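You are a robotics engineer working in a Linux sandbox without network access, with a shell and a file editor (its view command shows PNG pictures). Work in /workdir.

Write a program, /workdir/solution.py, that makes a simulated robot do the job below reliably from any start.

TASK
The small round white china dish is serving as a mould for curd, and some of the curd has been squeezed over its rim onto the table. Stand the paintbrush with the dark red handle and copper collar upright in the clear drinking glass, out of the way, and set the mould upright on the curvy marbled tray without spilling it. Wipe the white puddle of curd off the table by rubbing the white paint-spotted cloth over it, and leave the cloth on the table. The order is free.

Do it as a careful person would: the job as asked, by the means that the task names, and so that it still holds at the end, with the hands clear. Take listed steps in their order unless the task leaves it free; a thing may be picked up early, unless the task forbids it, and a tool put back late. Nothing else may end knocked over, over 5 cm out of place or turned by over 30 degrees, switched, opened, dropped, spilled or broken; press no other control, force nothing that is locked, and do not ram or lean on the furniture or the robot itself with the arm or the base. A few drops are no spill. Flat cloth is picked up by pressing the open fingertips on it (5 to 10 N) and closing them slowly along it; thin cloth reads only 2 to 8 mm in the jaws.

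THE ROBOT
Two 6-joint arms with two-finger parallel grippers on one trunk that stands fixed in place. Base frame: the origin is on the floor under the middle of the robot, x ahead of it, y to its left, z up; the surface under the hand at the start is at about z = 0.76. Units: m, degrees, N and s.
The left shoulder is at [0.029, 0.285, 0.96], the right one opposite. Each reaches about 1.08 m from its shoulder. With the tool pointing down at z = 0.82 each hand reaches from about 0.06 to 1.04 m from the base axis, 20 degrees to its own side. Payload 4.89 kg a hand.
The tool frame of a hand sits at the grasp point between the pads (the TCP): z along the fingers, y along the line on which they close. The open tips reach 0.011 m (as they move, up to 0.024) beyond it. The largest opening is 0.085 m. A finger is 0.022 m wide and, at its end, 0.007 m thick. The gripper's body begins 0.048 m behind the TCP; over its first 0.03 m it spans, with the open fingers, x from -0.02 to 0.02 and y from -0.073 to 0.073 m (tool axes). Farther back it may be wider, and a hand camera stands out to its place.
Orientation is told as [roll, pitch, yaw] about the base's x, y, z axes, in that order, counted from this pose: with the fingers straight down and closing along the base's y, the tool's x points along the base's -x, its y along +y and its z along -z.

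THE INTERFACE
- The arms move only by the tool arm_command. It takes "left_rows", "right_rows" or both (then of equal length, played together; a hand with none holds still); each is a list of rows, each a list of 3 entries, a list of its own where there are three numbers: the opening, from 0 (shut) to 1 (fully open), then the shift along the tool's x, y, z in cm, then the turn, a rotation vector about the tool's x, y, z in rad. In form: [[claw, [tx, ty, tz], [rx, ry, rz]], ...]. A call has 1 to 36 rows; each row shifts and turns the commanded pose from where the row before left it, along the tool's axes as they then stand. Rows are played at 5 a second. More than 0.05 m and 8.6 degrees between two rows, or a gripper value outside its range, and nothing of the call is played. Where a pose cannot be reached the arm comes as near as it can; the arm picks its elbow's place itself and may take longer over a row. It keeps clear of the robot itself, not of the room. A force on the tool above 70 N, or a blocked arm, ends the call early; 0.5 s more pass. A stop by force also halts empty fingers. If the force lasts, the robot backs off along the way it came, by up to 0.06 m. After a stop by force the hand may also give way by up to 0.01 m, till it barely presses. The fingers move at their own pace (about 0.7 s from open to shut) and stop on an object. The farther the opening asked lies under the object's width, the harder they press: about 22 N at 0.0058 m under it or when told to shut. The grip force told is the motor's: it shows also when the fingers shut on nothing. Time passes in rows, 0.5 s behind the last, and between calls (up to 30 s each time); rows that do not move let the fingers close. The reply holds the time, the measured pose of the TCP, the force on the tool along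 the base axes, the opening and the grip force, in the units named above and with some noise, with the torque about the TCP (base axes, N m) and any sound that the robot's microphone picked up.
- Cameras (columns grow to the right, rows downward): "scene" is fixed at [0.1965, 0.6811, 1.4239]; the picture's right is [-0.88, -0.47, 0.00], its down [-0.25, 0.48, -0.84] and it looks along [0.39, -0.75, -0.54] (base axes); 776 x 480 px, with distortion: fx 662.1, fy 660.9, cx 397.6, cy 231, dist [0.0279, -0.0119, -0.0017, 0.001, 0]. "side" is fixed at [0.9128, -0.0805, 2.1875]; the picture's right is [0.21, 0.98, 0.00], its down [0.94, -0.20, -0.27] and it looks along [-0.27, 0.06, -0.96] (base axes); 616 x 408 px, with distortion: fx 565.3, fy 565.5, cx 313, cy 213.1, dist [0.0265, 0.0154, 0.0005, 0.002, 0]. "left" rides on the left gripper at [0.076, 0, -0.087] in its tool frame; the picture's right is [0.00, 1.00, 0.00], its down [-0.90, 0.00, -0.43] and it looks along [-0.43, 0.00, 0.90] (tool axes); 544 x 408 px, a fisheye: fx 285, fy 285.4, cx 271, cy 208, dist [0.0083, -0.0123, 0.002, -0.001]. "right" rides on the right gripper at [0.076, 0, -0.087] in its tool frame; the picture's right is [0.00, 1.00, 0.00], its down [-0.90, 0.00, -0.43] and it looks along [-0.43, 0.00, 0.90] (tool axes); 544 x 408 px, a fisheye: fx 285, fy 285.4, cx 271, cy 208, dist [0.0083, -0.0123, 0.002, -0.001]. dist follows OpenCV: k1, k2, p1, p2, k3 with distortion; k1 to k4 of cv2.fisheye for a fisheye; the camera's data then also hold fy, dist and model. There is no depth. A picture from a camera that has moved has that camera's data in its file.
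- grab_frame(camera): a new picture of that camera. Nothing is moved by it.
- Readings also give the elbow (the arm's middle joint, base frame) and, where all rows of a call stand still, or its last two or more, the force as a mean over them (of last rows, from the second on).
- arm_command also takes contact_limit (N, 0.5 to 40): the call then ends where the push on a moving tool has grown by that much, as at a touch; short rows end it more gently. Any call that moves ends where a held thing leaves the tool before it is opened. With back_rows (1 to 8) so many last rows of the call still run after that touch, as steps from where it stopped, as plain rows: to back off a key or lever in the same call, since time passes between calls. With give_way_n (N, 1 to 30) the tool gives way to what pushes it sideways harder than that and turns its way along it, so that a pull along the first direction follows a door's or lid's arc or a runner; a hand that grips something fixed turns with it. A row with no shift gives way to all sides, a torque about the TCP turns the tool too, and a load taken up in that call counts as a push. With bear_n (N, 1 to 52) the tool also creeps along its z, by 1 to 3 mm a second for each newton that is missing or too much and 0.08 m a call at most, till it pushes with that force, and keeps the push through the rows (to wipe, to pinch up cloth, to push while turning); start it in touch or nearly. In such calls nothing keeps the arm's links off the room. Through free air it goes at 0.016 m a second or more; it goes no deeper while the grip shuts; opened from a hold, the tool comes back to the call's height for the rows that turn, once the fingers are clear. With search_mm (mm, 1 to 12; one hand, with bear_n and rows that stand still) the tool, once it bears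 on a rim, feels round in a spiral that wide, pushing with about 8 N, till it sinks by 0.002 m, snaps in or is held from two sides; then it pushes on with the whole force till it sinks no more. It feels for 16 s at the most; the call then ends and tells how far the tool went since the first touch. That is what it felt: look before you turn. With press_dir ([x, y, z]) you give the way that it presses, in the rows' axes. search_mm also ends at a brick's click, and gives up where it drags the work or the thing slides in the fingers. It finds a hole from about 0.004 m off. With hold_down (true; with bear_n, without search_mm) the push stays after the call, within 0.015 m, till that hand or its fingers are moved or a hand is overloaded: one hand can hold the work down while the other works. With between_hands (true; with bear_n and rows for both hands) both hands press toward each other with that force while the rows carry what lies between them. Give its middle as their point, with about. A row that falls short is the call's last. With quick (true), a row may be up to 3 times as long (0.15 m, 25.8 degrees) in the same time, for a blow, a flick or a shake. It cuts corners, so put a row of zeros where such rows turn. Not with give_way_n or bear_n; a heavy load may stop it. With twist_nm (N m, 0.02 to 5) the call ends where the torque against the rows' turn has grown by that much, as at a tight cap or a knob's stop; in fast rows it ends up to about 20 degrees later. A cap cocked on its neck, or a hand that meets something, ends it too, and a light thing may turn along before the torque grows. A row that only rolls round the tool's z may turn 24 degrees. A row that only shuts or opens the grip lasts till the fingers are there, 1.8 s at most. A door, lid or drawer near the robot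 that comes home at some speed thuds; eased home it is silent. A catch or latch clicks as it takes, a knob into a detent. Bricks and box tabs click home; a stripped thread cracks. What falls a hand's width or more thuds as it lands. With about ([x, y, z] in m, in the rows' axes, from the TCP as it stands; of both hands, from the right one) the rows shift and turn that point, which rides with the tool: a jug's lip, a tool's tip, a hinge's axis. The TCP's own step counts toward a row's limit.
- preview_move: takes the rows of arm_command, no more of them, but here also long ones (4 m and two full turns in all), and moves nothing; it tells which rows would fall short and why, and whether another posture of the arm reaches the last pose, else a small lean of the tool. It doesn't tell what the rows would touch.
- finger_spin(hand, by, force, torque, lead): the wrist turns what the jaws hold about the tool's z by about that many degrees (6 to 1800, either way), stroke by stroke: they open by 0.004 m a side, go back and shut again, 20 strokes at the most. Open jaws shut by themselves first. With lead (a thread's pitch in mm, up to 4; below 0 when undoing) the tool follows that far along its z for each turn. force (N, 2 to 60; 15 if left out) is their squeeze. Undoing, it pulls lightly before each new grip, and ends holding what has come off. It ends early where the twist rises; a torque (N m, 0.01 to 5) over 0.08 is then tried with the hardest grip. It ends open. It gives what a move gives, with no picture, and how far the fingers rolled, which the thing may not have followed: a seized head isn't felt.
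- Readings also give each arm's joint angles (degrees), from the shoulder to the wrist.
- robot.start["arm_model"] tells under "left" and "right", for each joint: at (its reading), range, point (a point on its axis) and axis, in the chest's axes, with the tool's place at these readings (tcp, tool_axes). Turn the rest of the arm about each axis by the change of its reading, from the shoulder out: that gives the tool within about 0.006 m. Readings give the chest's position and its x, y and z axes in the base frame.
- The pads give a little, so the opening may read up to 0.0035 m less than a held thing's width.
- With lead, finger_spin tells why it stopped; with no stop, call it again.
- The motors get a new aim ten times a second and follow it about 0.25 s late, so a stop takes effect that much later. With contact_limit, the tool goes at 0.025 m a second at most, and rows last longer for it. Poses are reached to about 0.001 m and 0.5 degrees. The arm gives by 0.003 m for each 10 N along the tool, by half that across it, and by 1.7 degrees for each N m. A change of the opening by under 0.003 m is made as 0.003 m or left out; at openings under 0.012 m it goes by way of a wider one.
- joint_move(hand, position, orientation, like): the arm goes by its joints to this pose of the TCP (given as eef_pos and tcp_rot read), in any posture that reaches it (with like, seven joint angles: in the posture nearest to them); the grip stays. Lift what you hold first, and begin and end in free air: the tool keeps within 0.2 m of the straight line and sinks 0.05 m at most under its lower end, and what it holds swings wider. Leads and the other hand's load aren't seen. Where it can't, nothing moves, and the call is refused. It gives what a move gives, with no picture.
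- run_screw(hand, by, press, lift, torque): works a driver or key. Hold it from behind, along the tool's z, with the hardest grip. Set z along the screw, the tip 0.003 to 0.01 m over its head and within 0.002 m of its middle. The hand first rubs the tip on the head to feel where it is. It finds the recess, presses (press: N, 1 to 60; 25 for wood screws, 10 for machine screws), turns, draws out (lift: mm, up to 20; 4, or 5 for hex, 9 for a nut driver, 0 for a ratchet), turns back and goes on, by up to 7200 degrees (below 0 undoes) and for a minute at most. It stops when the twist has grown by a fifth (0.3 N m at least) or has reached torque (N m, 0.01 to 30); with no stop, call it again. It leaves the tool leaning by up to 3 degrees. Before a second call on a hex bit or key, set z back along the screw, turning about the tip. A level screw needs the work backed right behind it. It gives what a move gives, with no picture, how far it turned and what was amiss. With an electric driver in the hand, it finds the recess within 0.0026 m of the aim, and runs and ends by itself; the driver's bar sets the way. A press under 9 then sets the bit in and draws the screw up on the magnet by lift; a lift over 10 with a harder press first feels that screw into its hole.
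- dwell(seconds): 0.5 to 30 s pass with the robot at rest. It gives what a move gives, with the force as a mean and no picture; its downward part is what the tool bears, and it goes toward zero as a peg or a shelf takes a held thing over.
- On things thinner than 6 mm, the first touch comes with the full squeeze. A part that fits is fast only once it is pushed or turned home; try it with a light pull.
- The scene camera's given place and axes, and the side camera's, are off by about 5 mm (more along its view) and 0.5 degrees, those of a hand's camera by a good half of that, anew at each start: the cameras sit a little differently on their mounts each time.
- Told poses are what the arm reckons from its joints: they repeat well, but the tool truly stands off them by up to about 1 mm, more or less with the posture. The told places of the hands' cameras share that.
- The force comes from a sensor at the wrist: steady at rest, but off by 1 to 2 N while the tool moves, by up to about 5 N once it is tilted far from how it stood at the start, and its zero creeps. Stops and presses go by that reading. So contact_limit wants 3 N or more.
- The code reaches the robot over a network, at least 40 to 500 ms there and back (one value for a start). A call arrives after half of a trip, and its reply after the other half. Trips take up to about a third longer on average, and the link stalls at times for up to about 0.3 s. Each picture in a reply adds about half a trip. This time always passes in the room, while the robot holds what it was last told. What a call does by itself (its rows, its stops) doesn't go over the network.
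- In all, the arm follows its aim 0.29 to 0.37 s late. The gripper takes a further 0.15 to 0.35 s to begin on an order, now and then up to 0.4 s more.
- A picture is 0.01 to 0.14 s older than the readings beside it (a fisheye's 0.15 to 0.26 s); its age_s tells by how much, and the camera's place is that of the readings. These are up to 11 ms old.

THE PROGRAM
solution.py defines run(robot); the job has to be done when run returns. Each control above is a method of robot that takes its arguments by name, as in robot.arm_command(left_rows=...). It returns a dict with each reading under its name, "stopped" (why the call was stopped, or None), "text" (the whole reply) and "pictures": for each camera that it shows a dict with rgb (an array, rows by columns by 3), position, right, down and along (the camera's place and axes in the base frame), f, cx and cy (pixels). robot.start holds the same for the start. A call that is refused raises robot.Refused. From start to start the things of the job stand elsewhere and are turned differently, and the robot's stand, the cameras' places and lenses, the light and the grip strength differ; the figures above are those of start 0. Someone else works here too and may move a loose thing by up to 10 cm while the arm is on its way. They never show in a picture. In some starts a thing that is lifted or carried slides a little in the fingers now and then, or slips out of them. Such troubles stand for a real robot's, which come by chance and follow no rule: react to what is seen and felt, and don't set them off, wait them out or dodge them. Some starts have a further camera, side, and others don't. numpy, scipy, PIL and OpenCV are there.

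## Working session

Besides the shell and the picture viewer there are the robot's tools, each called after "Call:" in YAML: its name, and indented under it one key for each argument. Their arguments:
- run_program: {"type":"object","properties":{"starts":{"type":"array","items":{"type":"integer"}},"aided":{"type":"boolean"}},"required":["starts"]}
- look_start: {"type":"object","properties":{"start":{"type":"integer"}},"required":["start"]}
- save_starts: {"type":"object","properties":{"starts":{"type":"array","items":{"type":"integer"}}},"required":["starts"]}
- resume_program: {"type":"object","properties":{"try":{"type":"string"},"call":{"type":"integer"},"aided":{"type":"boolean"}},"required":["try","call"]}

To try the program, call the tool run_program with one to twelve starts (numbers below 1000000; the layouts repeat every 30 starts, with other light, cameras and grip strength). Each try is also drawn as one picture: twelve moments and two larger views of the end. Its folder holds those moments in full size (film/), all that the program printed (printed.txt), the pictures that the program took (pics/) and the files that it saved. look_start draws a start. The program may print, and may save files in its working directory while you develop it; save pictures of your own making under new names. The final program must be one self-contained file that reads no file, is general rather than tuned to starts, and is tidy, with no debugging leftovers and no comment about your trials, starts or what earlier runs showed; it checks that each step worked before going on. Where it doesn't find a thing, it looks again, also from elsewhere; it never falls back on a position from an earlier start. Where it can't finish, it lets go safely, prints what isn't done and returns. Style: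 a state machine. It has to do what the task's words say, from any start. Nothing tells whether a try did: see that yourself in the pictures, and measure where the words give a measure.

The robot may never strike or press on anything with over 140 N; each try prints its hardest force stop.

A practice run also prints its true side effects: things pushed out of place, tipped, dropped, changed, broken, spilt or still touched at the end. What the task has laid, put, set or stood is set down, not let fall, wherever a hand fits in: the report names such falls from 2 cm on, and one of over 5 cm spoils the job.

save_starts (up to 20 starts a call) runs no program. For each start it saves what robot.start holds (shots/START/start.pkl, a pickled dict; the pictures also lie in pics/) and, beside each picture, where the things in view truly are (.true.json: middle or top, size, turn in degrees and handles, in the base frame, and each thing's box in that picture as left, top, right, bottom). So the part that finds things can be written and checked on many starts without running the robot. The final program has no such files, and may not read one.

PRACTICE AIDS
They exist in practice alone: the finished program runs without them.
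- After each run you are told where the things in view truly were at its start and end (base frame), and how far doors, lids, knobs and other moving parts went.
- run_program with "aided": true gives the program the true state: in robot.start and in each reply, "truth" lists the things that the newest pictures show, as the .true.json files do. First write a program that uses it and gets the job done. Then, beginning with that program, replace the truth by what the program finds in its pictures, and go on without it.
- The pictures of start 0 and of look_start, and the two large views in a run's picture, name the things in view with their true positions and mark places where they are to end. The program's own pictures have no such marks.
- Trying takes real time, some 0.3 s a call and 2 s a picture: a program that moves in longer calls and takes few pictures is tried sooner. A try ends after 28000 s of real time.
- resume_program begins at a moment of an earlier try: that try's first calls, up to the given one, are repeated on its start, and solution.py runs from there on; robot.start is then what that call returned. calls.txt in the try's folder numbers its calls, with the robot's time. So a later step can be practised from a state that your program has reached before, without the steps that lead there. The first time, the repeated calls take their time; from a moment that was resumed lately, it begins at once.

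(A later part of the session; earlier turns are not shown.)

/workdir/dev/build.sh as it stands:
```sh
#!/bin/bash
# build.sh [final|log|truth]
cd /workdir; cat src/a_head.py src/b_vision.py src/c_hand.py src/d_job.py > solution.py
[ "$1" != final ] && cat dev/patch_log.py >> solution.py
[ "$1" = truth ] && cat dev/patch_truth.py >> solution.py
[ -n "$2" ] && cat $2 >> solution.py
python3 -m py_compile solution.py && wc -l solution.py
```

Call:
run_program:
  starts: [83,86,80,81,82,84,85,87,89]
  aided: true

```text
start 83: the program ran to its end; ended at 271 s after 157 calls; force stops 0; side effects: none; picture: runs/020_start83/film.png
truly, at the start (base frame, m): dark red round brush middle [0.746, 0.112, 0.782], turned -2.0 degrees; water glass middle [0.883, -0.061, 0.806], turned 172.0 degrees; china mixing dish middle [0.282, -0.338, 0.773], turned -56.0 degrees; marbled tray middle [0.801, 0.116, 0.77], turned -90.0 degrees; blotting cloth middle [0.588, -0.087, 0.763], its own corners [[0.496, -0.008, 0.763], [0.508, -0.175, 0.763], [0.675, -0.164, 0.766], [0.663, 0.002, 0.763]], 100% lying open; white table top [0.725, 0.3, 0.76], turned -90.0 degrees; violet paint pan middle [0.575, 0.205, 0.766], turned -101.0 degrees; lamp black paint pan middle [0.537, 0.212, 0.766], turned -101.0 degrees; rose paint pan middle [0.582, 0.243, 0.766], turned -101.0 degrees; blue grey paint pan middle [0.544, 0.25, 0.766], turned -101.0 degrees; scarlet paint pan middle [0.59, 0.281, 0.766], turned -101.0 degrees; burnt sienna paint pan middle [0.551, 0.288, 0.766], turned -101.0 degrees; brush tuft middle [0.779, -0.317, 0.915], turned to 0.6 degrees (shut 0.0, open 75.0); black round brush middle [0.755, 0.244, 0.774], turned -57.0 degrees; palette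 lid middle [0.663, 0.286, 0.762], turned to 180.0 degrees (shut 0.0, open 180.0); folding palette middle [0.574, 0.303, 0.766], turned -101.0 degrees
truly, at the end (base frame, m): dark red round brush middle [0.895, -0.027, 0.86], turned -108.0 degrees; water glass middle [0.884, -0.06, 0.806], turned 174.0 degrees; china mixing dish middle [0.753, 0.117, 0.778], turned -15.0 degrees; marbled tray middle [0.801, 0.116, 0.77], turned -90.0 degrees; blotting cloth middle [0.588, -0.087, 0.763], its own corners [[0.496, -0.008, 0.763], [0.508, -0.175, 0.763], [0.675, -0.164, 0.766], [0.663, 0.002, 0.763]], 100% lying open; white table top [0.725, 0.3, 0.76], turned -90.0 degrees; brush tuft middle [0.9, -0.013, 0.953], turned to -0.1 degrees (shut 0.0, open 75.0); pink peony candle middle [0.84, 0.108, 0.793], turned -70.0 degrees; black round brush middle [0.755, 0.244, 0.774], turned -57.0 degrees; pad cover middle [0.804, 0.294, 0.768], turned to -0.0 degrees (shut 0.0, open 184.0); begun flower painting middle [0.8, 0.297, 0.769], its own corners [[0.728, 0.375, 0.769], [0.701, 0.259, 0.769], [0.871, 0.219, 0.769], [0.898, 0.335, 0.769]], 100% lying open; green watercolour pad middle [0.804, 0.294, 0.764], turned -100.0 degrees; palette lid middle [0.663, 0.286, 0.762], turned to 180.0 degrees (shut 0.0, open 180.0); violet paint pan middle [0.575, 0.205, 0.766], turned -101.0 degrees; rose paint pan middle [0.582, 0.243, 0.766], turned -101.0 degrees; scarlet paint pan middle [0.59, 0.281, 0.766], turned -101.0 degrees
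truly, parts that move: brush tuft turns from 0 (shut) to 75 (open) degrees: 0.6 at the start, -0.1 to 0.6 on the way, -0.1 at the end; palette lid turns from 0 (shut) to 180 (open) degrees: 180 at the start, 180 to 180 on the way, 180 at the end; pad cover turns from 0 (shut) to 184 (open) degrees: -0 at the start, -0 to -0 on the way, -0 at the end; clip jaw turns from -4 (shut) to 24 (open) degrees: -1.8 at the start, -1.8 to -1.8 on the way, -1.8 at the end; brush tuft turns from 0 (shut) to 75 (open) degrees: 0.6 at the start, 0.6 to 0.6 on the way, 0.6 at the end; brush tuft turns from 0 (shut) to 75 (open) degrees: 0 at the start, 0 to 0 on the way, 0 at the end; brush tuft turns from 0 (shut) to 75 (open) degrees: 0.2 at the start, 0.2 to 0.2 on the way, 0.2 at the end; water mister trigger turns from 0 (shut) to 20 (open) degrees: -0 at the start, -0 to -0 on the way, -0 at the end
scenario ['drop', 'dish', 2, 0.7]
Setback: the dish is not in the fingers

start 86: the program ran to its end; ended at 587 s after 315 calls; force stops 0; side effects: none; picture: runs/020_start86/film.png
truly, at the start (base frame, m): dark red round brush middle [0.746, 0.162, 0.782], turned -2.0 degrees; water glass middle [0.96, 0.027, 0.806], turned 160.0 degrees; china mixing dish middle [0.295, -0.32, 0.773], turned -65.0 degrees; marbled tray middle [0.801, 0.166, 0.77], turned -90.0 degrees; blotting cloth middle [0.588, -0.037, 0.763], its own corners [[0.496, 0.042, 0.763], [0.508, -0.125, 0.763], [0.675, -0.114, 0.766], [0.663, 0.052, 0.763]], 100% lying open; white table top [0.725, 0.35, 0.76], turned -90.0 degrees; brush tuft middle [0.832, -0.36, 0.919], turned to 0.0 degrees (shut 0.0, open 75.0); long-haired rigger brush middle [0.826, -0.293, 0.837],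 turned 95.0 degrees; fat wash brush middle [0.842, -0.309, 0.84], turned -153.0 degrees; violet paint pan middle [0.575, 0.255, 0.766], turned -101.0 degrees; lamp black paint pan middle [0.537, 0.262, 0.766], turned -101.0 degrees; rose paint pan middle [0.582, 0.293, 0.766], turned -101.0 degrees; fine detail brush middle [0.85, -0.284, 0.837], turned -41.0 degrees; blue grey paint pan middle [0.544, 0.3, 0.766], turned -101.0 degrees; scarlet paint pan middle [0.59, 0.331, 0.766], turned -101.0 degrees; burnt sienna paint pan middle [0.551, 0.338, 0.766], turned -101.0 degrees
truly, at the end (base frame, m): dark red round brush middle [0.984, 0.097, 0.764], turned -63.0 degrees; water glass middle [0.96, 0.027, 0.806], turned 160.0 degrees; china mixing dish middle [0.756, 0.166, 0.778], turned 10.0 degrees; marbled tray middle [0.801, 0.166, 0.77], turned -90.0 degrees; blotting cloth middle [0.588, -0.037, 0.763], its own corners [[0.496, 0.042, 0.763], [0.508, -0.125, 0.763], [0.675, -0.114, 0.766], [0.663, 0.052, 0.763]], 100% lying open; white table top [0.725, 0.35, 0.76], turned -90.0 degrees; pink peony candle middle [0.84, 0.158, 0.793], turned -70.0 degrees; black round brush middle [0.755, 0.294, 0.774], turned -57.0 degrees; pad cover middle [0.804, 0.344, 0.768], turned to -0.0 degrees (shut 0.0, open 184.0); begun flower painting middle [0.8, 0.347, 0.769], its own corners [[0.728, 0.425, 0.769], [0.701, 0.309, 0.769], [0.871, 0.269, 0.769], [0.898, 0.385, 0.769]], 100% lying open; green watercolour pad middle [0.804, 0.344, 0.764], turned -100.0 degrees; palette lid middle [0.663, 0.336, 0.762], turned to 180.0 degrees (shut 0.0, open 180.0); violet paint pan middle [0.575, 0.255, 0.766], turned -101.0 degrees; rose paint pan middle [0.582, 0.293,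 0.766], turned -101.0 degrees; scarlet paint pan middle [0.59, 0.331, 0.766], turned -101.0 degrees; lamp black paint pan middle [0.537, 0.262, 0.766], turned -101.0 degrees
truly, parts that move: brush tuft turns from 0 (shut) to 75 (open) degrees: 0 at the start, 0 to 0.6 on the way, 0 at the end; palette lid turns from 0 (shut) to 180 (open) degrees: 180 at the start, 180 to 180 on the way, 180 at the end; pad cover turns from 0 (shut) to 184 (open) degrees: -0 at the start, -0 to -0 on the way, -0 at the end; brush tuft turns from 0 (shut) to 75 (open) degrees: 0.6 at the start, 0.6 to 0.6 on the way, 0.6 at the end; brush tuft turns from 0 (shut) to 75 (open) degrees: 0 at the start, 0 to 0 on the way, 0 at the end; water mister trigger turns from 0 (shut) to 20 (open) degrees: -0 at the start, -0 to -0 on the way, -0 at the end; brush tuft turns from 0 (shut) to 75 (open) degrees: 0.2 at the start, 0.2 to 0.2 on the way, 0.2 at the end; clip jaw turns from -4 (shut) to 24 (open) degrees: -1.8 at the start, -1.8 to -1.8 on the way, -1.8 at the end
scenario ['drop', 'brush', 4, 0.7]
Setback: the brush is not in the fingers
Setback: there is no way to take the brush
Setback: there is no way to take the brush
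Setback: there is no way to take the brush
Setback: there is no way to take the brush
Setback: there is no way to take the brush
Setback: there is no way to take the brush
Setback: there is no way to take the brush
Setback: there is no way to take the brush
Not done: the brush is not standing in the glass

start 80: the program ran to its end; ended at 291 s after 160 calls; force stops 0; side effects: none; picture: runs/020_start80/film.png
truly, at the start (base frame, m): dark red round brush middle [0.796, 0.162, 0.782], turned -2.0 degrees; water glass middle [0.798, -0.028, 0.806], turned -2.0 degrees; china mixing dish middle [0.479, -0.155, 0.773], turned -13.0 degrees; marbled tray middle [0.851, 0.166, 0.77], turned -90.0 degrees; blotting cloth middle [0.638, -0.037, 0.763], its own corners [[0.546, 0.042, 0.763], [0.558, -0.125, 0.763], [0.725, -0.114, 0.766], [0.713, 0.052, 0.763]], 100% lying open; white table top [0.775, 0.35, 0.76], turned -90.0 degrees; blue grey paint pan middle [0.594, 0.3, 0.766], turned -101.0 degrees; lamp black paint pan middle [0.587, 0.262, 0.766], turned -101.0 degrees; burnt sienna paint pan middle [0.601, 0.338, 0.766], turned -101.0 degrees; brush tuft middle [0.882, -0.36, 0.919], turned to 0.0 degrees (shut 0.0, open 75.0); rose paint pan middle [0.632, 0.293, 0.766], turned -101.0 degrees; violet paint pan middle [0.625, 0.255, 0.766], turned -101.0 degrees; scarlet paint pan middle [0.64, 0.331, 0.766], turned -101.0 degrees; sap green paint pan middle [0.608, 0.376, 0.766], turned -101.0 degrees; folding palette middle [0.624, 0.353, 0.766], turned -101.0 degrees; orange paint pan middle [0.647, 0.368, 0.766], turned -101.0 degrees
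truly, at the end (base frame, m): dark red round brush middle [0.812, 0.004, 0.86], turned -114.0 degrees; water glass middle [0.798, -0.027, 0.806], turned -2.0 degrees; china mixing dish middle [0.805, 0.165, 0.778], turned -12.0 degrees; marbled tray middle [0.851, 0.166, 0.77], turned -90.0 degrees; blotting cloth middle [0.638, -0.037, 0.763], its own corners [[0.546, 0.042, 0.763], [0.559, -0.125, 0.763], [0.725, -0.114, 0.766], [0.713, 0.052, 0.763]], 100% lying open; white table top [0.775, 0.35, 0.76], turned -90.0 degrees; brush tuft middle [0.818, 0.015, 0.954], turned to -0.0 degrees (shut 0.0, open 75.0); pink peony candle middle [0.89, 0.158, 0.793], turned -70.0 degrees; black round brush middle [0.805, 0.294, 0.774], turned -57.0 degrees; pad cover middle [0.854, 0.344, 0.768], turned to -0.0 degrees (shut 0.0, open 184.0); begun flower painting middle [0.85, 0.347, 0.769], its own corners [[0.778, 0.425, 0.769], [0.751, 0.309, 0.769], [0.921, 0.269, 0.769], [0.948, 0.385, 0.769]], 100% lying open; green watercolour pad middle [0.854, 0.344, 0.764], turned -100.0 degrees; palette lid middle [0.713, 0.336, 0.762], turned to 180.0 degrees (shut 0.0, open 180.0); violet paint pan middle [0.625, 0.255, 0.766], turned -101.0 degrees; rose paint pan middle [0.632, 0.293, 0.766], turned -101.0 degrees; scarlet paint pan middle [0.64, 0.331, 0.766], turned -101.0 degrees
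truly, parts that move: brush tuft turns from 0 (shut) to 75 (open) degrees: 0 at the start, 0 to 0 on the way, -0 at the end; water mister trigger turns from 0 (shut) to 20 (open) degrees: -0 at the start, -0 to -0 on the way, -0 at the end; brush tuft turns from 0 (shut) to 75 (open) degrees: 0.6 at the start, 0.6 to 0.6 on the way, 0.6 at the end; brush tuft turns from 0 (shut) to 75 (open) degrees: 0 at the start, 0 to 0 on the way, 0 at the end; pad cover turns from 0 (shut) to 184 (open) degrees: -0 at the start, -0 to -0 on the way, -0 at the end; palette lid turns from 0 (shut) to 180 (open) degrees: 180 at the start, 180 to 180 on the way, 180 at the end; brush tuft turns from 0 (shut) to 75 (open) degrees: 0.2 at the start, 0.2 to 0.2 on the way, 0.2 at the end; brush tuft turns from 0 (shut) to 75 (open) degrees: -0 at the start, -0 to -0 on the way, -0 at the end
scenario ['drop', 'dish', 2, 0.7]
Setback: the dish is not in the fingers

start 81: the program ran to its end; ended at 397 s after 197 calls; force stops 0; side effects: none; picture: runs/020_start81/film.png
truly, at the start (base frame, m): dark red round brush middle [0.796, 0.162, 0.782], turned -2.0 degrees; water glass middle [0.994, -0.001, 0.806], turned 70.0 degrees; china mixing dish middle [0.584, -0.187, 0.773], turned -84.0 degrees; marbled tray middle [0.851, 0.166, 0.77], turned -90.0 degrees; blotting cloth middle [0.638, -0.037, 0.763], its own corners [[0.546, 0.042, 0.763], [0.559, -0.125, 0.763], [0.725, -0.114, 0.766], [0.713, 0.053, 0.763]], 100% lying open; white table top [0.775, 0.35, 0.76], turned -90.0 degrees; lamp black paint pan middle [0.587, 0.262, 0.766], turned -101.0 degrees; violet paint pan middle [0.625, 0.255, 0.766], turned -101.0 degrees; blue grey paint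 pan middle [0.594, 0.3, 0.766], turned -101.0 degrees; rose paint pan middle [0.632, 0.293, 0.766], turned -101.0 degrees; burnt sienna paint pan middle [0.601, 0.338, 0.766], turned -101.0 degrees; scarlet paint pan middle [0.64, 0.331, 0.766], turned -101.0 degrees; folding palette middle [0.624, 0.353, 0.766], turned -101.0 degrees; sap green paint pan middle [0.608, 0.376, 0.766], turned -101.0 degrees; orange paint pan middle [0.647, 0.369, 0.766], turned -101.0 degrees; palette lid middle [0.713, 0.336, 0.762], turned to 180.0 degrees (shut 0.0, open 180.0)
truly, at the end (base frame, m): dark red round brush middle [1.007, 0.034, 0.86], turned -105.0 degrees; water glass middle [0.995, 0.001, 0.806], turned 71.0 degrees; china mixing dish middle [0.806, 0.168, 0.778], turned -95.0 degrees; marbled tray middle [0.851, 0.166, 0.77], turned -90.0 degrees; blotting cloth middle [0.638, -0.037, 0.763], its own corners [[0.546, 0.042, 0.763], [0.559, -0.125, 0.763], [0.725, -0.114, 0.766], [0.713, 0.053, 0.763]], 100% lying open; white table top [0.775, 0.35, 0.76], turned -90.0 degrees; brush tuft middle [1.017, 0.047, 0.953], turned to -0.1 degrees (shut 0.0, open 75.0); pink peony candle middle [0.89, 0.158, 0.793], turned -70.0 degrees; black round brush middle [0.805, 0.294, 0.774], turned -57.0 degrees; pad cover middle [0.854, 0.344, 0.768], turned to -0.0 degrees (shut 0.0, open 184.0); begun flower painting middle [0.849, 0.347, 0.769], its own corners [[0.778, 0.425, 0.769], [0.751, 0.31, 0.769], [0.921, 0.269, 0.769], [0.948, 0.385, 0.769]], 100% lying open; green watercolour pad middle [0.854, 0.344, 0.764], turned -100.0 degrees; palette lid middle [0.713, 0.336, 0.762], turned to 180.0 degrees (shut 0.0, open 180.0); violet paint pan middle [0.625, 0.255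, 0.766], turned -101.0 degrees; rose paint pan middle [0.632, 0.293, 0.766], turned -101.0 degrees; scarlet paint pan middle [0.64, 0.331, 0.766], turned -101.0 degrees
truly, parts that move: palette lid turns from 0 (shut) to 180 (open) degrees: 180 at the start, 180 to 180 on the way, 180 at the end; brush tuft turns from 0 (shut) to 75 (open) degrees: 0 at the start, -0.1 to 0.6 on the way, -0.1 at the end; water mister trigger turns from 0 (shut) to 20 (open) degrees: -0 at the start, -0 to -0 on the way, -0 at the end; pad cover turns from 0 (shut) to 184 (open) degrees: -0 at the start, -0 to -0 on the way, -0 at the end; brush tuft turns from 0 (shut) to 75 (open) degrees: -0.1 at the start, -0.1 to -0.1 on the way, -0.1 at the end; brush tuft turns from 0 (shut) to 75 (open) degrees: 0.2 at the start, 0.2 to 0.2 on the way, 0.2 at the end; brush tuft turns from 0 (shut) to 75 (open) degrees: 0.6 at the start, 0.6 to 0.6 on the way, 0.6 at the end; brush tuft turns from 0 (shut) to 75 (open) degrees: 0 at the start, 0 to 0 on the way, 0 at the end
scenario ['drop', 'dish', 2, 0.7]
Setback: the dish is not in the fingers
Setback: the dish is not in the fingers

start 82: the program ran to its end; ended at 282 s after 161 calls; force stops 0; side effects: none; picture: runs/020_start82/film.png
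truly, at the start (base frame, m): dark red round brush middle [0.846, 0.162, 0.782], turned -2.0 degrees; water glass middle [0.752, -0.26, 0.806], turned 10.0 degrees; china mixing dish middle [0.62, -0.233, 0.773], turned 160.0 degrees; marbled tray middle [0.901, 0.166, 0.77], turned -90.0 degrees; blotting cloth middle [0.688, -0.037, 0.763], its own corners [[0.596, 0.042, 0.763], [0.609, -0.125, 0.763], [0.775, -0.114, 0.766], [0.763, 0.053, 0.763]], 100% lying open; white table top [0.825, 0.35, 0.76], turned -90.0 degrees; lamp black paint pan middle [0.637, 0.262, 0.766], turned -101.0 degrees; violet paint pan middle [0.675, 0.255, 0.766], turned -101.0 degrees; blue grey paint pan middle [0.644, 0.3, 0.766], turned -101.0 degrees; rose paint pan middle [0.682, 0.293, 0.766], turned -101.0 degrees; burnt sienna paint pan middle [0.651, 0.338, 0.766], turned -101.0 degrees; scarlet paint pan middle [0.69, 0.331, 0.766], turned -101.0 degrees; folding palette middle [0.674, 0.353, 0.766], turned -101.0 degrees; sap green paint pan middle [0.658, 0.376, 0.766], turned -101.0 degrees; orange paint pan middle [0.697, 0.369, 0.766], turned -101.0 degrees; palette lid middle [0.763, 0.336, 0.762], turned to 180.0 degrees (shut 0.0, open 180.0)
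truly, at the end (base frame, m): dark red round brush middle [0.768, -0.228, 0.86], turned -160.0 degrees; water glass middle [0.752, -0.259, 0.806], turned 10.0 degrees; china mixing dish middle [0.857, 0.166, 0.778], turned 158.0 degrees; marbled tray middle [0.901, 0.166, 0.77], turned -90.0 degrees; blotting cloth middle [0.688, -0.037, 0.763], its own corners [[0.596, 0.042, 0.763], [0.609, -0.125, 0.763], [0.775, -0.114, 0.766], [0.763, 0.052, 0.763]], 100% lying open; white table top [0.825, 0.35, 0.76], turned -90.0 degrees; pink peony candle middle [0.94, 0.158, 0.793], turned -70.0 degrees; black round brush middle [0.855, 0.294, 0.774], turned -57.0 degrees; pad cover middle [0.904, 0.344, 0.768], turned to -0.0 degrees (shut 0.0, open 184.0); begun flower painting middle [0.899, 0.347, 0.769], its own corners [[0.828, 0.425, 0.769], [0.801, 0.31, 0.769], [0.971, 0.269, 0.769], [0.998, 0.385, 0.769]], 100% lying open; green watercolour pad middle [0.904, 0.344, 0.764], turned -100.0 degrees; violet paint pan middle [0.675, 0.255, 0.766], turned -101.0 degrees; palette lid middle [0.763, 0.336, 0.762], turned to 180.0 degrees (shut 0.0, open 180.0); rose paint pan middle [0.682, 0.293, 0.766], turned -101.0 degrees; scarlet paint pan middle [0.69, 0.331, 0.766], turned -101.0 degrees; lamp black paint pan middle [0.637, 0.262, 0.766], turned -101.0 degrees
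truly, parts that move: palette lid turns from 0 (shut) to 180 (open) degrees: 180 at the start, 180 to 180 on the way, 180 at the end; pad cover turns from 0 (shut) to 184 (open) degrees: -0 at the start, -0 to -0 on the way, -0 at the end; brush tuft turns from 0 (shut) to 75 (open) degrees: 0 at the start, -0.2 to 0.6 on the way, 0 at the end; brush tuft turns from 0 (shut) to 75 (open) degrees: -0.2 at the start, -0.2 to -0.2 on the way, -0.2 at the end; brush tuft turns from 0 (shut) to 75 (open) degrees: 0.6 at the start, 0.6 to 0.6 on the way, 0.6 at the end; water mister trigger turns from 0 (shut) to 20 (open) degrees: -0 at the start, -0 to -0 on the way, -0 at the end; brush tuft turns from 0 (shut) to 75 (open) degrees: -0 at the start, -0 to -0 on the way, -0 at the end; brush tuft turns from 0 (shut) to 75 (open) degrees: 0 at the start, 0 to 0 on the way, 0 at the end
scenario ['drop', 'brush', 3, 0.6]
Setback: the brush is not in the fingers

start 84: the program ran to its end; ended at 300 s after 172 calls; force stops 0; side effects: none; picture: runs/020_start84/film.png
truly, at the start (base frame, m): dark red round brush middle [0.846, 0.162, 0.782], turned -2.0 degrees; water glass middle [0.959, 0.014, 0.806], turned 167.0 degrees; china mixing dish middle [0.659, -0.181, 0.773], turned -76.0 degrees; marbled tray middle [0.901, 0.166, 0.77], turned -90.0 degrees; blotting cloth middle [0.688, -0.037, 0.763], its own corners [[0.596, 0.042, 0.763], [0.608, -0.125, 0.763], [0.775, -0.114, 0.766], [0.763, 0.052, 0.763]], 100% lying open; white table top [0.825, 0.35, 0.76], turned -90.0 degrees; lamp black paint pan middle [0.637, 0.262, 0.766], turned -101.0 degrees; blue grey paint pan middle [0.644, 0.3, 0.766], turned -101.0 degrees; violet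 paint pan middle [0.675, 0.255, 0.766], turned -101.0 degrees; rose paint pan middle [0.682, 0.293, 0.766], turned -101.0 degrees; burnt sienna paint pan middle [0.651, 0.338, 0.766], turned -101.0 degrees; scarlet paint pan middle [0.69, 0.331, 0.766], turned -101.0 degrees; folding palette middle [0.674, 0.353, 0.766], turned -101.0 degrees; sap green paint pan middle [0.658, 0.376, 0.766], turned -101.0 degrees; orange paint pan middle [0.697, 0.368, 0.766], turned -101.0 degrees; turquoise paint pan middle [0.666, 0.414, 0.766], turned -101.0 degrees
truly, at the end (base frame, m): dark red round brush middle [0.969, 0.048, 0.86], turned -65.0 degrees; water glass middle [0.96, 0.016, 0.806], turned 168.0 degrees; china mixing dish middle [0.854, 0.165, 0.778], turned -76.0 degrees; marbled tray middle [0.901, 0.166, 0.77], turned -90.0 degrees; blotting cloth middle [0.688, -0.037, 0.763], its own corners [[0.596, 0.042, 0.763], [0.608, -0.125, 0.763], [0.775, -0.114, 0.766], [0.763, 0.052, 0.763]], 100% lying open; white table top [0.825, 0.35, 0.76], turned -90.0 degrees; brush tuft middle [0.974, 0.06, 0.954], turned to -0.0 degrees (shut 0.0, open 75.0); pink peony candle middle [0.94, 0.158, 0.793], turned -70.0 degrees; black round brush middle [0.855, 0.294, 0.774], turned -57.0 degrees; pad cover middle [0.904, 0.344, 0.768], turned to -0.0 degrees (shut 0.0, open 184.0); begun flower painting middle [0.9, 0.347, 0.769], its own corners [[0.828, 0.425, 0.769], [0.801, 0.309, 0.769], [0.971, 0.269, 0.769], [0.998, 0.385, 0.769]], 100% lying open; green watercolour pad middle [0.904, 0.344, 0.764], turned -100.0 degrees; palette lid middle [0.763, 0.336, 0.762], turned to 180.0 degrees (shut 0.0, open 180.0); violet paint pan middle [0.675, 0.255, 0.766],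 turned -101.0 degrees; rose paint pan middle [0.682, 0.293, 0.766], turned -101.0 degrees; scarlet paint pan middle [0.69, 0.331, 0.766], turned -101.0 degrees
truly, parts that move: brush tuft turns from 0 (shut) to 75 (open) degrees: 0 at the start, -6.5 to 0.6 on the way, -0 at the end; water mister trigger turns from 0 (shut) to 20 (open) degrees: -0 at the start, -0 to -0 on the way, -0 at the end; palette lid turns from 0 (shut) to 180 (open) degrees: 180 at the start, 180 to 180 on the way, 180 at the end; pad cover turns from 0 (shut) to 184 (open) degrees: -0 at the start, -0 to -0 on the way, -0 at the end; clip jaw turns from -4 (shut) to 24 (open) degrees: -1.8 at the start, -1.8 to -1.8 on the way, -1.8 at the end; brush tuft turns from 0 (shut) to 75 (open) degrees: -0 at the start, -0 to -0 on the way, -0 at the end; brush tuft turns from 0 (shut) to 75 (open) degrees: 0.6 at the start, 0.6 to 0.6 on the way, 0.6 at the end; brush tuft turns from 0 (shut) to 75 (open) degrees: 0 at the start, 0 to 0 on the way, 0 at the end
scenario ['drop', 'brush', 3, 0.6]
Setback: the brush is not in the fingers

start 85: the program ran to its end; ended at 270 s after 159 calls; force stops 0; side effects: none; picture: runs/020_start85/film.png
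truly, at the start (base frame, m): dark red round brush middle [0.846, 0.162, 0.782], turned -2.0 degrees; water glass middle [0.919, -0.094, 0.806], turned 138.0 degrees; china mixing dish middle [0.601, -0.304, 0.773], turned 165.0 degrees; marbled tray middle [0.901, 0.166, 0.77], turned -90.0 degrees; blotting cloth middle [0.688, -0.037, 0.763], its own corners [[0.596, 0.042, 0.763], [0.608, -0.125, 0.763], [0.775, -0.114, 0.766], [0.763, 0.052, 0.763]], 100% lying open; white table top [0.825, 0.35, 0.76], turned -90.0 degrees; lamp black paint pan middle [0.637, 0.262, 0.766], turned -101.0 degrees; blue grey paint pan middle [0.644, 0.3, 0.766], turned -101.0 degrees; violet paint pan middle [0.675, 0.255, 0.766], turned -101.0 degrees; rose paint pan middle [0.682, 0.293, 0.766], turned -101.0 degrees; burnt sienna paint pan middle [0.651, 0.338, 0.766], turned -101.0 degrees; scarlet paint pan middle [0.69, 0.331, 0.766], turned -101.0 degrees; folding palette middle [0.674, 0.353, 0.766], turned -101.0 degrees; sap green paint pan middle [0.658, 0.376, 0.766], turned -101.0 degrees; orange paint pan middle [0.697, 0.368, 0.766], turned -101.0 degrees; turquoise paint pan middle [0.666, 0.414, 0.766], turned -101.0 degrees
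truly, at the end (base frame, m): dark red round brush middle [0.933, -0.061, 0.86], turned -123.0 degrees; water glass middle [0.92, -0.092, 0.806], turned 139.0 degrees; china mixing dish middle [0.858, 0.165, 0.778], turned -158.0 degrees; marbled tray middle [0.901, 0.166, 0.77], turned -90.0 degrees; blotting cloth middle [0.688, -0.037, 0.763], its own corners [[0.596, 0.042, 0.763], [0.608, -0.125, 0.763], [0.775, -0.114, 0.766], [0.763, 0.052, 0.763]], 100% lying open; white table top [0.825, 0.35, 0.76], turned -90.0 degrees; brush tuft middle [0.936, -0.048, 0.954], turned to -0.0 degrees (shut 0.0, open 75.0); pink peony candle middle [0.94, 0.158, 0.793], turned -70.0 degrees; black round brush middle [0.855, 0.294, 0.774], turned -57.0 degrees; pad cover middle [0.904, 0.344, 0.768], turned to -0.0 degrees (shut 0.0, open 184.0); begun flower painting middle [0.9, 0.347, 0.769], its own corners [[0.828, 0.425, 0.769], [0.801, 0.309, 0.769], [0.971, 0.269, 0.769], [0.998, 0.385, 0.769]], 100% lying open; green watercolour pad middle [0.904, 0.344, 0.764], turned -100.0 degrees; violet paint pan middle [0.675, 0.255, 0.766], turned -101.0 degrees; palette lid middle [0.763, 0.336, 0.762], turned to 180.0 degrees (shut 0.0, open 180.0); rose paint pan middle [0.682, 0.293, 0.766], turned -101.0 degrees; scarlet paint pan middle [0.69, 0.331, 0.766], turned -101.0 degrees
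truly, parts that move: brush tuft turns from 0 (shut) to 75 (open) degrees: 0 at the start, 0 to 0.6 on the way, -0 at the end; water mister trigger turns from 0 (shut) to 20 (open) degrees: -0 at the start, -0 to -0 on the way, -0 at the end; palette lid turns from 0 (shut) to 180 (open) degrees: 180 at the start, 180 to 180 on the way, 180 at the end; pad cover turns from 0 (shut) to 184 (open) degrees: -0 at the start, -0 to -0 on the way, -0 at the end; brush tuft turns from 0 (shut) to 75 (open) degrees: 0.6 at the start, 0.6 to 0.6 on the way, 0.6 at the end; brush tuft turns from 0 (shut) to 75 (open) degrees: 0 at the start, 0 to 0 on the way, 0 at the end; brush tuft turns from 0 (shut) to 75 (open) degrees: -0 at the start, -0 to -0 on the way, -0 at the end
scenario ['drop', 'dish', 3, 0.3]
Setback: the dish is not in the fingers

start 87: the program ran to its end; ended at 300 s after 156 calls; force stops 0; side effects: none; picture: runs/020_start87/film.png
truly, at the start (base frame, m): dark red round brush middle [0.846, 0.212, 0.782], turned -2.0 degrees; water glass middle [0.798, -0.202, 0.806], turned -59.0 degrees; china mixing dish middle [0.39, -0.207, 0.773], turned -87.0 degrees; marbled tray middle [0.901, 0.216, 0.77], turned -90.0 degrees; blotting cloth middle [0.688, 0.013, 0.763], its own corners [[0.596, 0.092, 0.763], [0.608, -0.075, 0.763], [0.775, -0.064, 0.766], [0.763, 0.102, 0.763]], 100% lying open; white table top [0.825, 0.4, 0.76], turned -90.0 degrees; lamp black paint pan middle [0.637, 0.312, 0.766], turned -101.0 degrees; blue grey paint pan middle [0.644, 0.35, 0.766], turned -101.0 degrees; violet paint pan middle [0.675, 0.305, 0.766], turned -101.0 degrees; burnt sienna paint pan middle [0.651, 0.388, 0.766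], turned -101.0 degrees; rose paint pan middle [0.682, 0.343, 0.766], turned -101.0 degrees; scarlet paint pan middle [0.69, 0.381, 0.766], turned -101.0 degrees; folding palette middle [0.674, 0.403, 0.766], turned -101.0 degrees; sap green paint pan middle [0.659, 0.426, 0.766], turned -101.0 degrees; orange paint pan middle [0.697, 0.418, 0.766], turned -101.0 degrees; turquoise paint pan middle [0.666, 0.464, 0.766], turned -101.0 degrees
truly, at the end (base frame, m): dark red round brush middle [0.765, -0.216, 0.86], turned -138.0 degrees; water glass middle [0.796, -0.202, 0.806], turned -57.0 degrees; china mixing dish middle [0.857, 0.216, 0.778], turned -87.0 degrees; marbled tray middle [0.901, 0.216, 0.77], turned -90.0 degrees; blotting cloth middle [0.688, 0.013, 0.763], its own corners [[0.596, 0.092, 0.763], [0.608, -0.075, 0.763], [0.775, -0.064, 0.766], [0.763, 0.102, 0.763]], 100% lying open; white table top [0.825, 0.4, 0.76], turned -90.0 degrees; pink peony candle middle [0.94, 0.208, 0.793], turned -70.0 degrees; black round brush middle [0.855, 0.344, 0.774], turned -57.0 degrees; pad cover middle [0.904, 0.394, 0.768], turned to -0.0 degrees (shut 0.0, open 184.0); begun flower painting middle [0.9, 0.397, 0.769], its own corners [[0.828, 0.475, 0.769], [0.801, 0.359, 0.769], [0.971, 0.319, 0.769], [0.998, 0.435, 0.769]], 100% lying open; green watercolour pad middle [0.904, 0.394, 0.764], turned -100.0 degrees; palette lid middle [0.763, 0.386, 0.762], turned to 180.0 degrees (shut 0.0, open 180.0); violet paint pan middle [0.675, 0.305, 0.766], turned -101.0 degrees; rose paint pan middle [0.682, 0.343, 0.766], turned -101.0 degrees; scarlet paint pan middle [0.69, 0.381, 0.766], turned -101.0 degrees; lamp black paint pan middle [0.637, 0.312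, 0.766], turned -101.0 degrees
truly, parts that move: brush tuft turns from 0 (shut) to 75 (open) degrees: 0 at the start, 0 to 0 on the way, 0 at the end; water mister trigger turns from 0 (shut) to 20 (open) degrees: -0 at the start, -0 to -0 on the way, -0 at the end; palette lid turns from 0 (shut) to 180 (open) degrees: 180 at the start, 180 to 180 on the way, 180 at the end; pad cover turns from 0 (shut) to 184 (open) degrees: -0 at the start, -0 to -0 on the way, -0 at the end; brush tuft turns from 0 (shut) to 75 (open) degrees: 0.6 at the start, 0.6 to 0.6 on the way, 0.6 at the end; brush tuft turns from 0 (shut) to 75 (open) degrees: 0 at the start, 0 to 0 on the way, 0 at the end; brush tuft turns from 0 (shut) to 75 (open) degrees: 0 at the start, 0 to 0 on the way, 0 at the end
scenario ['drop', 'brush', 1, 0.9]
Setback: the brush is not in the fingers

start 89: the program ran to its end; ended at 281 s after 154 calls; force stops 0; side effects: none; picture: runs/020_start89/film.png
truly, at the start (base frame, m): dark red round brush middle [0.846, 0.162, 0.782], turned -2.0 degrees; water glass middle [0.85, -0.186, 0.806], turned 84.0 degrees; china mixing dish middle [0.403, -0.19, 0.773], turned 112.0 degrees; marbled tray middle [0.901, 0.166, 0.77], turned -90.0 degrees; blotting cloth middle [0.688, -0.037, 0.763], its own corners [[0.596, 0.042, 0.763], [0.608, -0.125, 0.763], [0.775, -0.114, 0.766], [0.763, 0.052, 0.763]], 100% lying open; white table top [0.825, 0.35, 0.76], turned -90.0 degrees; lamp black paint pan middle [0.637, 0.262, 0.766], turned -101.0 degrees; blue grey paint pan middle [0.644, 0.3, 0.766], turned -101.0 degrees; violet paint pan middle [0.675, 0.255, 0.766], turned -101.0 degrees; rose paint pan middle [0.682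, 0.293, 0.766], turned -101.0 degrees; burnt sienna paint pan middle [0.651, 0.338, 0.766], turned -101.0 degrees; scarlet paint pan middle [0.69, 0.331, 0.766], turned -101.0 degrees; folding palette middle [0.674, 0.353, 0.766], turned -101.0 degrees; sap green paint pan middle [0.658, 0.376, 0.766], turned -101.0 degrees; orange paint pan middle [0.697, 0.368, 0.766], turned -101.0 degrees; turquoise paint pan middle [0.666, 0.414, 0.766], turned -101.0 degrees
truly, at the end (base frame, m): dark red round brush middle [0.867, -0.155, 0.86], turned -120.0 degrees; water glass middle [0.851, -0.186, 0.806], turned 84.0 degrees; china mixing dish middle [0.857, 0.165, 0.778], turned 112.0 degrees; marbled tray middle [0.901, 0.166, 0.77], turned -90.0 degrees; blotting cloth middle [0.688, -0.037, 0.763], its own corners [[0.596, 0.042, 0.763], [0.608, -0.125, 0.763], [0.775, -0.114, 0.766], [0.763, 0.052, 0.763]], 100% lying open; white table top [0.825, 0.35, 0.76], turned -90.0 degrees; pink peony candle middle [0.94, 0.158, 0.793], turned -70.0 degrees; black round brush middle [0.855, 0.294, 0.774], turned -57.0 degrees; pad cover middle [0.904, 0.344, 0.768], turned to -0.0 degrees (shut 0.0, open 184.0); begun flower painting middle [0.9, 0.347, 0.769], its own corners [[0.828, 0.425, 0.769], [0.801, 0.309, 0.769], [0.971, 0.269, 0.769], [0.998, 0.385, 0.769]], 100% lying open; brush tuft middle [0.873, -0.145, 0.954], turned to -0.0 degrees (shut 0.0, open 75.0); green watercolour pad middle [0.904, 0.344, 0.764], turned -100.0 degrees; violet paint pan middle [0.675, 0.255, 0.766], turned -101.0 degrees; palette lid middle [0.763, 0.336, 0.762], turned to 180.0 degrees (shut 0.0, open 180.0); rose paint pan middle [0.682, 0.293, 0.766], turned -101.0 degrees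; scarlet paint pan middle [0.69, 0.331, 0.766], turned -101.0 degrees
truly, parts that move: brush tuft turns from 0 (shut) to 75 (open) degrees: 0 at the start, 0 to 0 on the way, -0 at the end; water mister trigger turns from 0 (shut) to 20 (open) degrees: -0 at the start, -0 to -0 on the way, -0 at the end; palette lid turns from 0 (shut) to 180 (open) degrees: 180 at the start, 180 to 180 on the way, 180 at the end; pad cover turns from 0 (shut) to 184 (open) degrees: -0 at the start, -0 to -0 on the way, -0 at the end; brush tuft turns from 0 (shut) to 75 (open) degrees: 0.6 at the start, 0.6 to 0.6 on the way, 0.6 at the end; brush tuft turns from 0 (shut) to 75 (open) degrees: 0.2 at the start, 0.2 to 0.2 on the way, 0.2 at the end; brush tuft turns from 0 (shut) to 75 (open) degrees: 0 at the start, 0 to 0 on the way, 0 at the end; brush tuft turns from 0 (shut) to 75 (open) degrees: -0 at the start, -0 to -0 on the way, -0 at the end
scenario ['drop', 'brush', 1, 0.9]
Setback: the brush is not in the fingers
```

```bash
cd /workdir && grep -n -E "dish" runs/020_start81/trace.txt | grep -v LOOK | sed -E 's/ q\[[^]]*\]//; s/locate\/locate\/look_at/L/' | grep -E "take|carry_dish|set_dish|feel|recover|pick_dish/move" | cut -c1-260 | head -50
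```

```text
99:77 pick_dish/move l n4  t160 [0.5498, -0.2192, 0.8199] [12.2, -0.1, -49.6] F[-0.7, 0.0, 0.0] w0.0260 g0  | br[1.007,0.034,0.86]10 gl[0.995,0.001,0.806]0 di[0.584,-0.187,0.773]0 tr[0.851,0.166,0.77]0 cl[0.638,-0.037,0.763]
100:78 pick_dish/feel l n6 {'contact_limit': 3.0} t162 [0.5534, -0.2168, 0.8003] [11.8, 0.1, -50.1] F[-1.2, 0.1, 0.2] w0.0260 g0  | br[1.007,0.034,0.86]10 gl[0.995,0.001,0.806]0 di[0.584,-0.187,0.773]0 tr[0.851,0.166,0.77]0 cl[0.638,-0.037,0.763]
101:79 pick_dish/take l n1  t164 [0.5532, -0.2169, 0.8002] [11.7, 0.0, -50.2] F[-1.0, 0.0, 0.1] w0.0052 g35  | br[1.007,0.034,0.86]10 gl[0.995,0.001,0.806]0 di[0.586,-0.19,0.774]1 tr[0.851,0.166,0.77]0 cl[0.638,-0.037,0.763]
102:80 pick_dish/take l n2  t166 [0.5532, -0.2169, 0.8002] [11.7, 0.0, -50.2] F[-0.9, 0.0, -0.1] w0.0052 g35  | br[1.007,0.034,0.86]10 gl[0.995,0.001,0.806]0 di[0.586,-0.19,0.774]1 tr[0.851,0.166,0.77]0 cl[0.638,-0.037,0.763]
103:81 pick_dish/move l n7  t168 [0.553, -0.2167, 0.8332] [12.1, -0.1, -50.2] F[-0.3, -0.3, -0.6] w0.0000 g28 stopped in row 7 (left hand): the held thing left the tool; the commanded pose is now the measured one | br[1.007,0.034,0.86]10 gl[0.995,0.001,0.806]0
150:118 pick_dish/move l n4  t243 [0.5491, -0.2204, 0.8206] [12.2, -0.1, -49.8] F[-1.2, -0.7, -0.1] w0.0264 g0  | br[1.007,0.034,0.86]10 gl[0.995,0.001,0.806]0 di[0.583,-0.192,0.773]0 tr[0.851,0.166,0.77]0 cl[0.638,-0.037,0.763]
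151:119 pick_dish/feel l n6 {'contact_limit': 3.0} t245 [0.5521, -0.2185, 0.7994] [12.1, 0.0, -50.3] F[-0.9, -0.2, 0.1] w0.0264 g0  | br[1.007,0.034,0.86]10 gl[0.995,0.001,0.806]0 di[0.583,-0.192,0.773]0 tr[0.851,0.166,0.77]0 cl[0.638,-0.037,0.763]
152:120 pick_dish/take l n1  t247 [0.5521, -0.2185, 0.7993] [11.7, 0.1, -50.3] F[-0.6, 0.4, 0.2] w0.0056 g35  | br[1.007,0.034,0.86]10 gl[0.995,0.001,0.806]0 di[0.585,-0.191,0.773]0 tr[0.851,0.166,0.77]0 cl[0.638,-0.037,0.763]
153:121 pick_dish/take l n2  t249 [0.5521, -0.2186, 0.7993] [11.7, 0.1, -50.3] F[-0.8, -0.1, 0.1] w0.0056 g36  | br[1.007,0.034,0.86]10 gl[0.995,0.001,0.806]0 di[0.585,-0.191,0.773]0 tr[0.851,0.166,0.77]0 cl[0.638,-0.037,0.763]
154:122 pick_dish/move l n4  t250 [0.5517, -0.2185, 0.8212] [12.0, 0.0, -50.3] F[-0.9, 0.0, -1.5] w0.0056 g36  | br[1.007,0.034,0.86]10 gl[0.995,0.001,0.806]0 di[0.585,-0.191,0.796]0 tr[0.851,0.166,0.77]0 cl[0.638,-0.037,0.763]
155:123 pick_dish/move l n4  t253 [0.5517, -0.2185, 0.8212] [12.0, 0.0, -50.3] F[-0.7, -0.6, -0.2] w0.0168 g0  | br[1.007,0.034,0.86]10 gl[0.995,0.001,0.806]0 di[0.58,-0.196,0.773]0 tr[0.851,0.166,0.77]0 cl[0.638,-0.037,0.763]
156:124 pick_dish/move l n1  t254 [0.5508, -0.2186, 0.8256] [12.0, 0.0, -50.3] F[-0.7, -0.3, -0.6] w0.0168 g0  | br[1.007,0.034,0.86]10 gl[0.995,0.001,0.806]0 di[0.58,-0.196,0.773]0 tr[0.851,0.166,0.77]0 cl[0.638,-0.037,0.763]
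157:125 pick_dish/move l n5  t256 [0.5509, -0.2186, 0.8258] [12.0, 0.0, -50.3] F[-0.9, -0.3, -0.9] w0.0000 g30  | br[1.007,0.034,0.86]10 gl[0.995,0.001,0.806]0 di[0.58,-0.196,0.773]0 tr[0.851,0.166,0.77]0 cl[0.638,-0.037,0.763]
203:162 pick_dish/move l n4  t332 [0.5449, -0.2254, 0.8197] [11.8, 0.2, -49.7] F[-0.3, -0.4, -0.4] w0.0260 g0  | br[1.007,0.034,0.86]10 gl[0.995,0.001,0.806]0 di[0.58,-0.196,0.773]0 tr[0.851,0.166,0.77]0 cl[0.638,-0.037,0.763]
204:163 pick_dish/feel l n5 {'contact_limit': 3.0} t334 [0.5472, -0.2229, 0.8004] [12.0, -0.1, -50.1] F[-0.7, -0.7, -0.1] w0.0260 g0  | br[1.007,0.034,0.86]10 gl[0.995,0.001,0.806]0 di[0.58,-0.196,0.773]0 tr[0.851,0.166,0.77]0 cl[0.638,-0.037,0.763]
205:164 pick_dish/take l n1  t336 [0.5472, -0.223, 0.8002] [11.9, -0.2, -50.1] F[-0.8, -0.4, -0.1] w0.0052 g35  | br[1.007,0.034,0.86]10 gl[0.995,0.001,0.806]0 di[0.58,-0.196,0.773]0 tr[0.851,0.166,0.77]0 cl[0.638,-0.037,0.763]
206:165 pick_dish/take l n2  t337 [0.5472, -0.223, 0.8002] [11.9, -0.2, -50.1] F[-0.9, -0.4, -0.2] w0.0052 g36  | br[1.007,0.034,0.86]10 gl[0.995,0.001,0.806]0 di[0.58,-0.196,0.773]0 tr[0.851,0.166,0.77]0 cl[0.638,-0.037,0.763]
207:166 pick_dish/move l n7  t340 [0.5482, -0.2223, 0.835] [11.9, -0.1, -50.1] F[-0.7, 0.0, -2.3] w0.0052 g35  | br[1.007,0.034,0.86]10 gl[0.995,0.001,0.806]0 di[0.581,-0.195,0.808]0 tr[0.851,0.166,0.77]0 cl[0.638,-0.037,0.763]
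208:167 carry_dish/move l n3  t341 [0.548, -0.2223, 0.8356] [11.9, -0.1, -50.1] F[-0.7, 0.2, -2.4] w0.0052 g36  | br[1.007,0.034,0.86]10 gl[0.995,0.001,0.806]0 di[0.581,-0.195,0.809]0 tr[0.851,0.166,0.77]0 cl[0.638,-0.037,0.763]
209:168 carry_dish/move l n20  t346 [0.7087, 0.0384, 0.8367] [12.4, 0.1, -50.1] F[-0.4, -0.3, -1.4] w0.0048 g35  | br[1.007,0.034,0.86]10 gl[0.995,0.001,0.806]0 di[0.742,0.066,0.81]1 tr[0.851,0.166,0.77]0 cl[0.638,-0.037,0.763]
210:169 carry_dish/look l n2  t348 [0.7087, 0.0383, 0.8362] [12.4, 0.1, -50.1] F[-0.3, 0.0, -1.3] w0.0048 g34  | br[1.007,0.034,0.86]10 gl[0.995,0.001,0.806]0 di[0.742,0.066,0.809]1 tr[0.851,0.166,0.77]0 cl[0.638,-0.037,0.763]
213:171 carry_dish/move l n9  t351 [0.773, 0.1403, 0.8351] [12.2, 0.1, -49.6] F[-0.8, -0.9, -1.7] w0.0048 g35  | br[1.007,0.034,0.86]10 gl[0.995,0.001,0.806]0 di[0.806,0.169,0.808]1 tr[0.851,0.166,0.77]0 cl[0.638,-0.037,0.763]
214:172 carry_dish/look l n2  t353 [0.773, 0.1402, 0.8352] [12.2, 0.1, -49.6] F[-1.1, -0.9, -1.7] w0.0048 g35  | br[1.007,0.034,0.86]10 gl[0.995,0.001,0.806]0 di[0.806,0.169,0.808]1 tr[0.851,0.166,0.77]0 cl[0.638,-0.037,0.763]
217:174 set_dish/move l n4  t355 [0.7731, 0.1404, 0.8241] [11.7, 0.2, -50.1] F[-0.9, -0.9, -0.9] w0.0048 g35  | br[1.007,0.034,0.86]10 gl[0.995,0.001,0.806]0 di[0.806,0.168,0.797]1 tr[0.851,0.166,0.77]0 cl[0.638,-0.037,0.763]
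218:175 set_dish/feel l n16 {'contact_limit': 3.0} t358 [0.7737, 0.1403, 0.805] [12.0, 0.0, -50.1] F[-0.2, -0.4, 0.5] w0.0048 g35 stopped in row 13 (left hand): the force on the tool changed by as much as was asked; the commanded pose now lies on the row's lin
220:176 set_dish/release l n4  t361 [0.7737, 0.1403, 0.805] [11.9, 0.0, -50.1] F[-0.6, -0.4, 0.0] w0.0180 g0  | br[1.007,0.034,0.86]10 gl[0.995,0.001,0.806]0 di[0.806,0.168,0.778]0 tr[0.851,0.166,0.77]0 cl[0.638,-0.037,0.763]
221:177 set_dish/withdraw/move l n8  t363 [0.7592, 0.1283, 0.8932] [11.9, 0.1, -50.1] F[-0.2, -0.1, -1.4] w0.0180 g0  | br[1.007,0.034,0.86]10 gl[0.995,0.001,0.806]0 di[0.806,0.168,0.778]0 tr[0.851,0.166,0.77]0 cl[0.638,-0.037,0.763]
```

View /workdir/runs/020_start86/film.png

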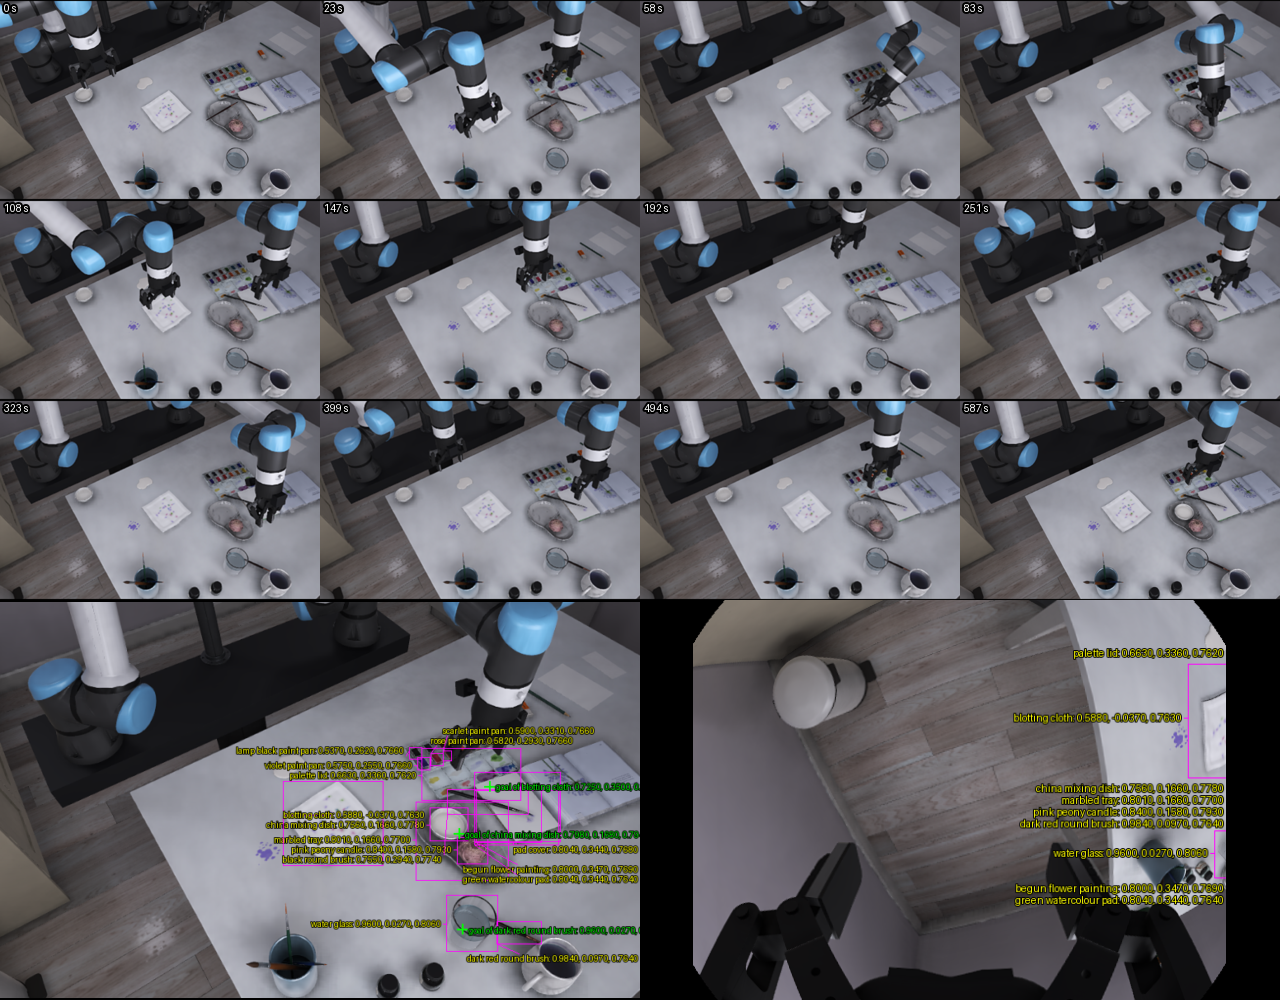

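```bash
cd /workdir && cat > dev/sc2.py <<'E'
SKIP=set()
SCEN=[['drop','cloth',1,0.7],None,['drop','cloth',2,0.6],None,['drop','cloth',3,0.5],None,['drop','cloth',5,0.8],None,['drop','cloth',6,0.5],['move',{'cloth':[0.05,-0.08]}]]
E
cat dev/trouble.py dev/sc2.py > /tmp/p.py && dev/build.sh log /tmp/p.py
```

```text
1466 solution.py
```

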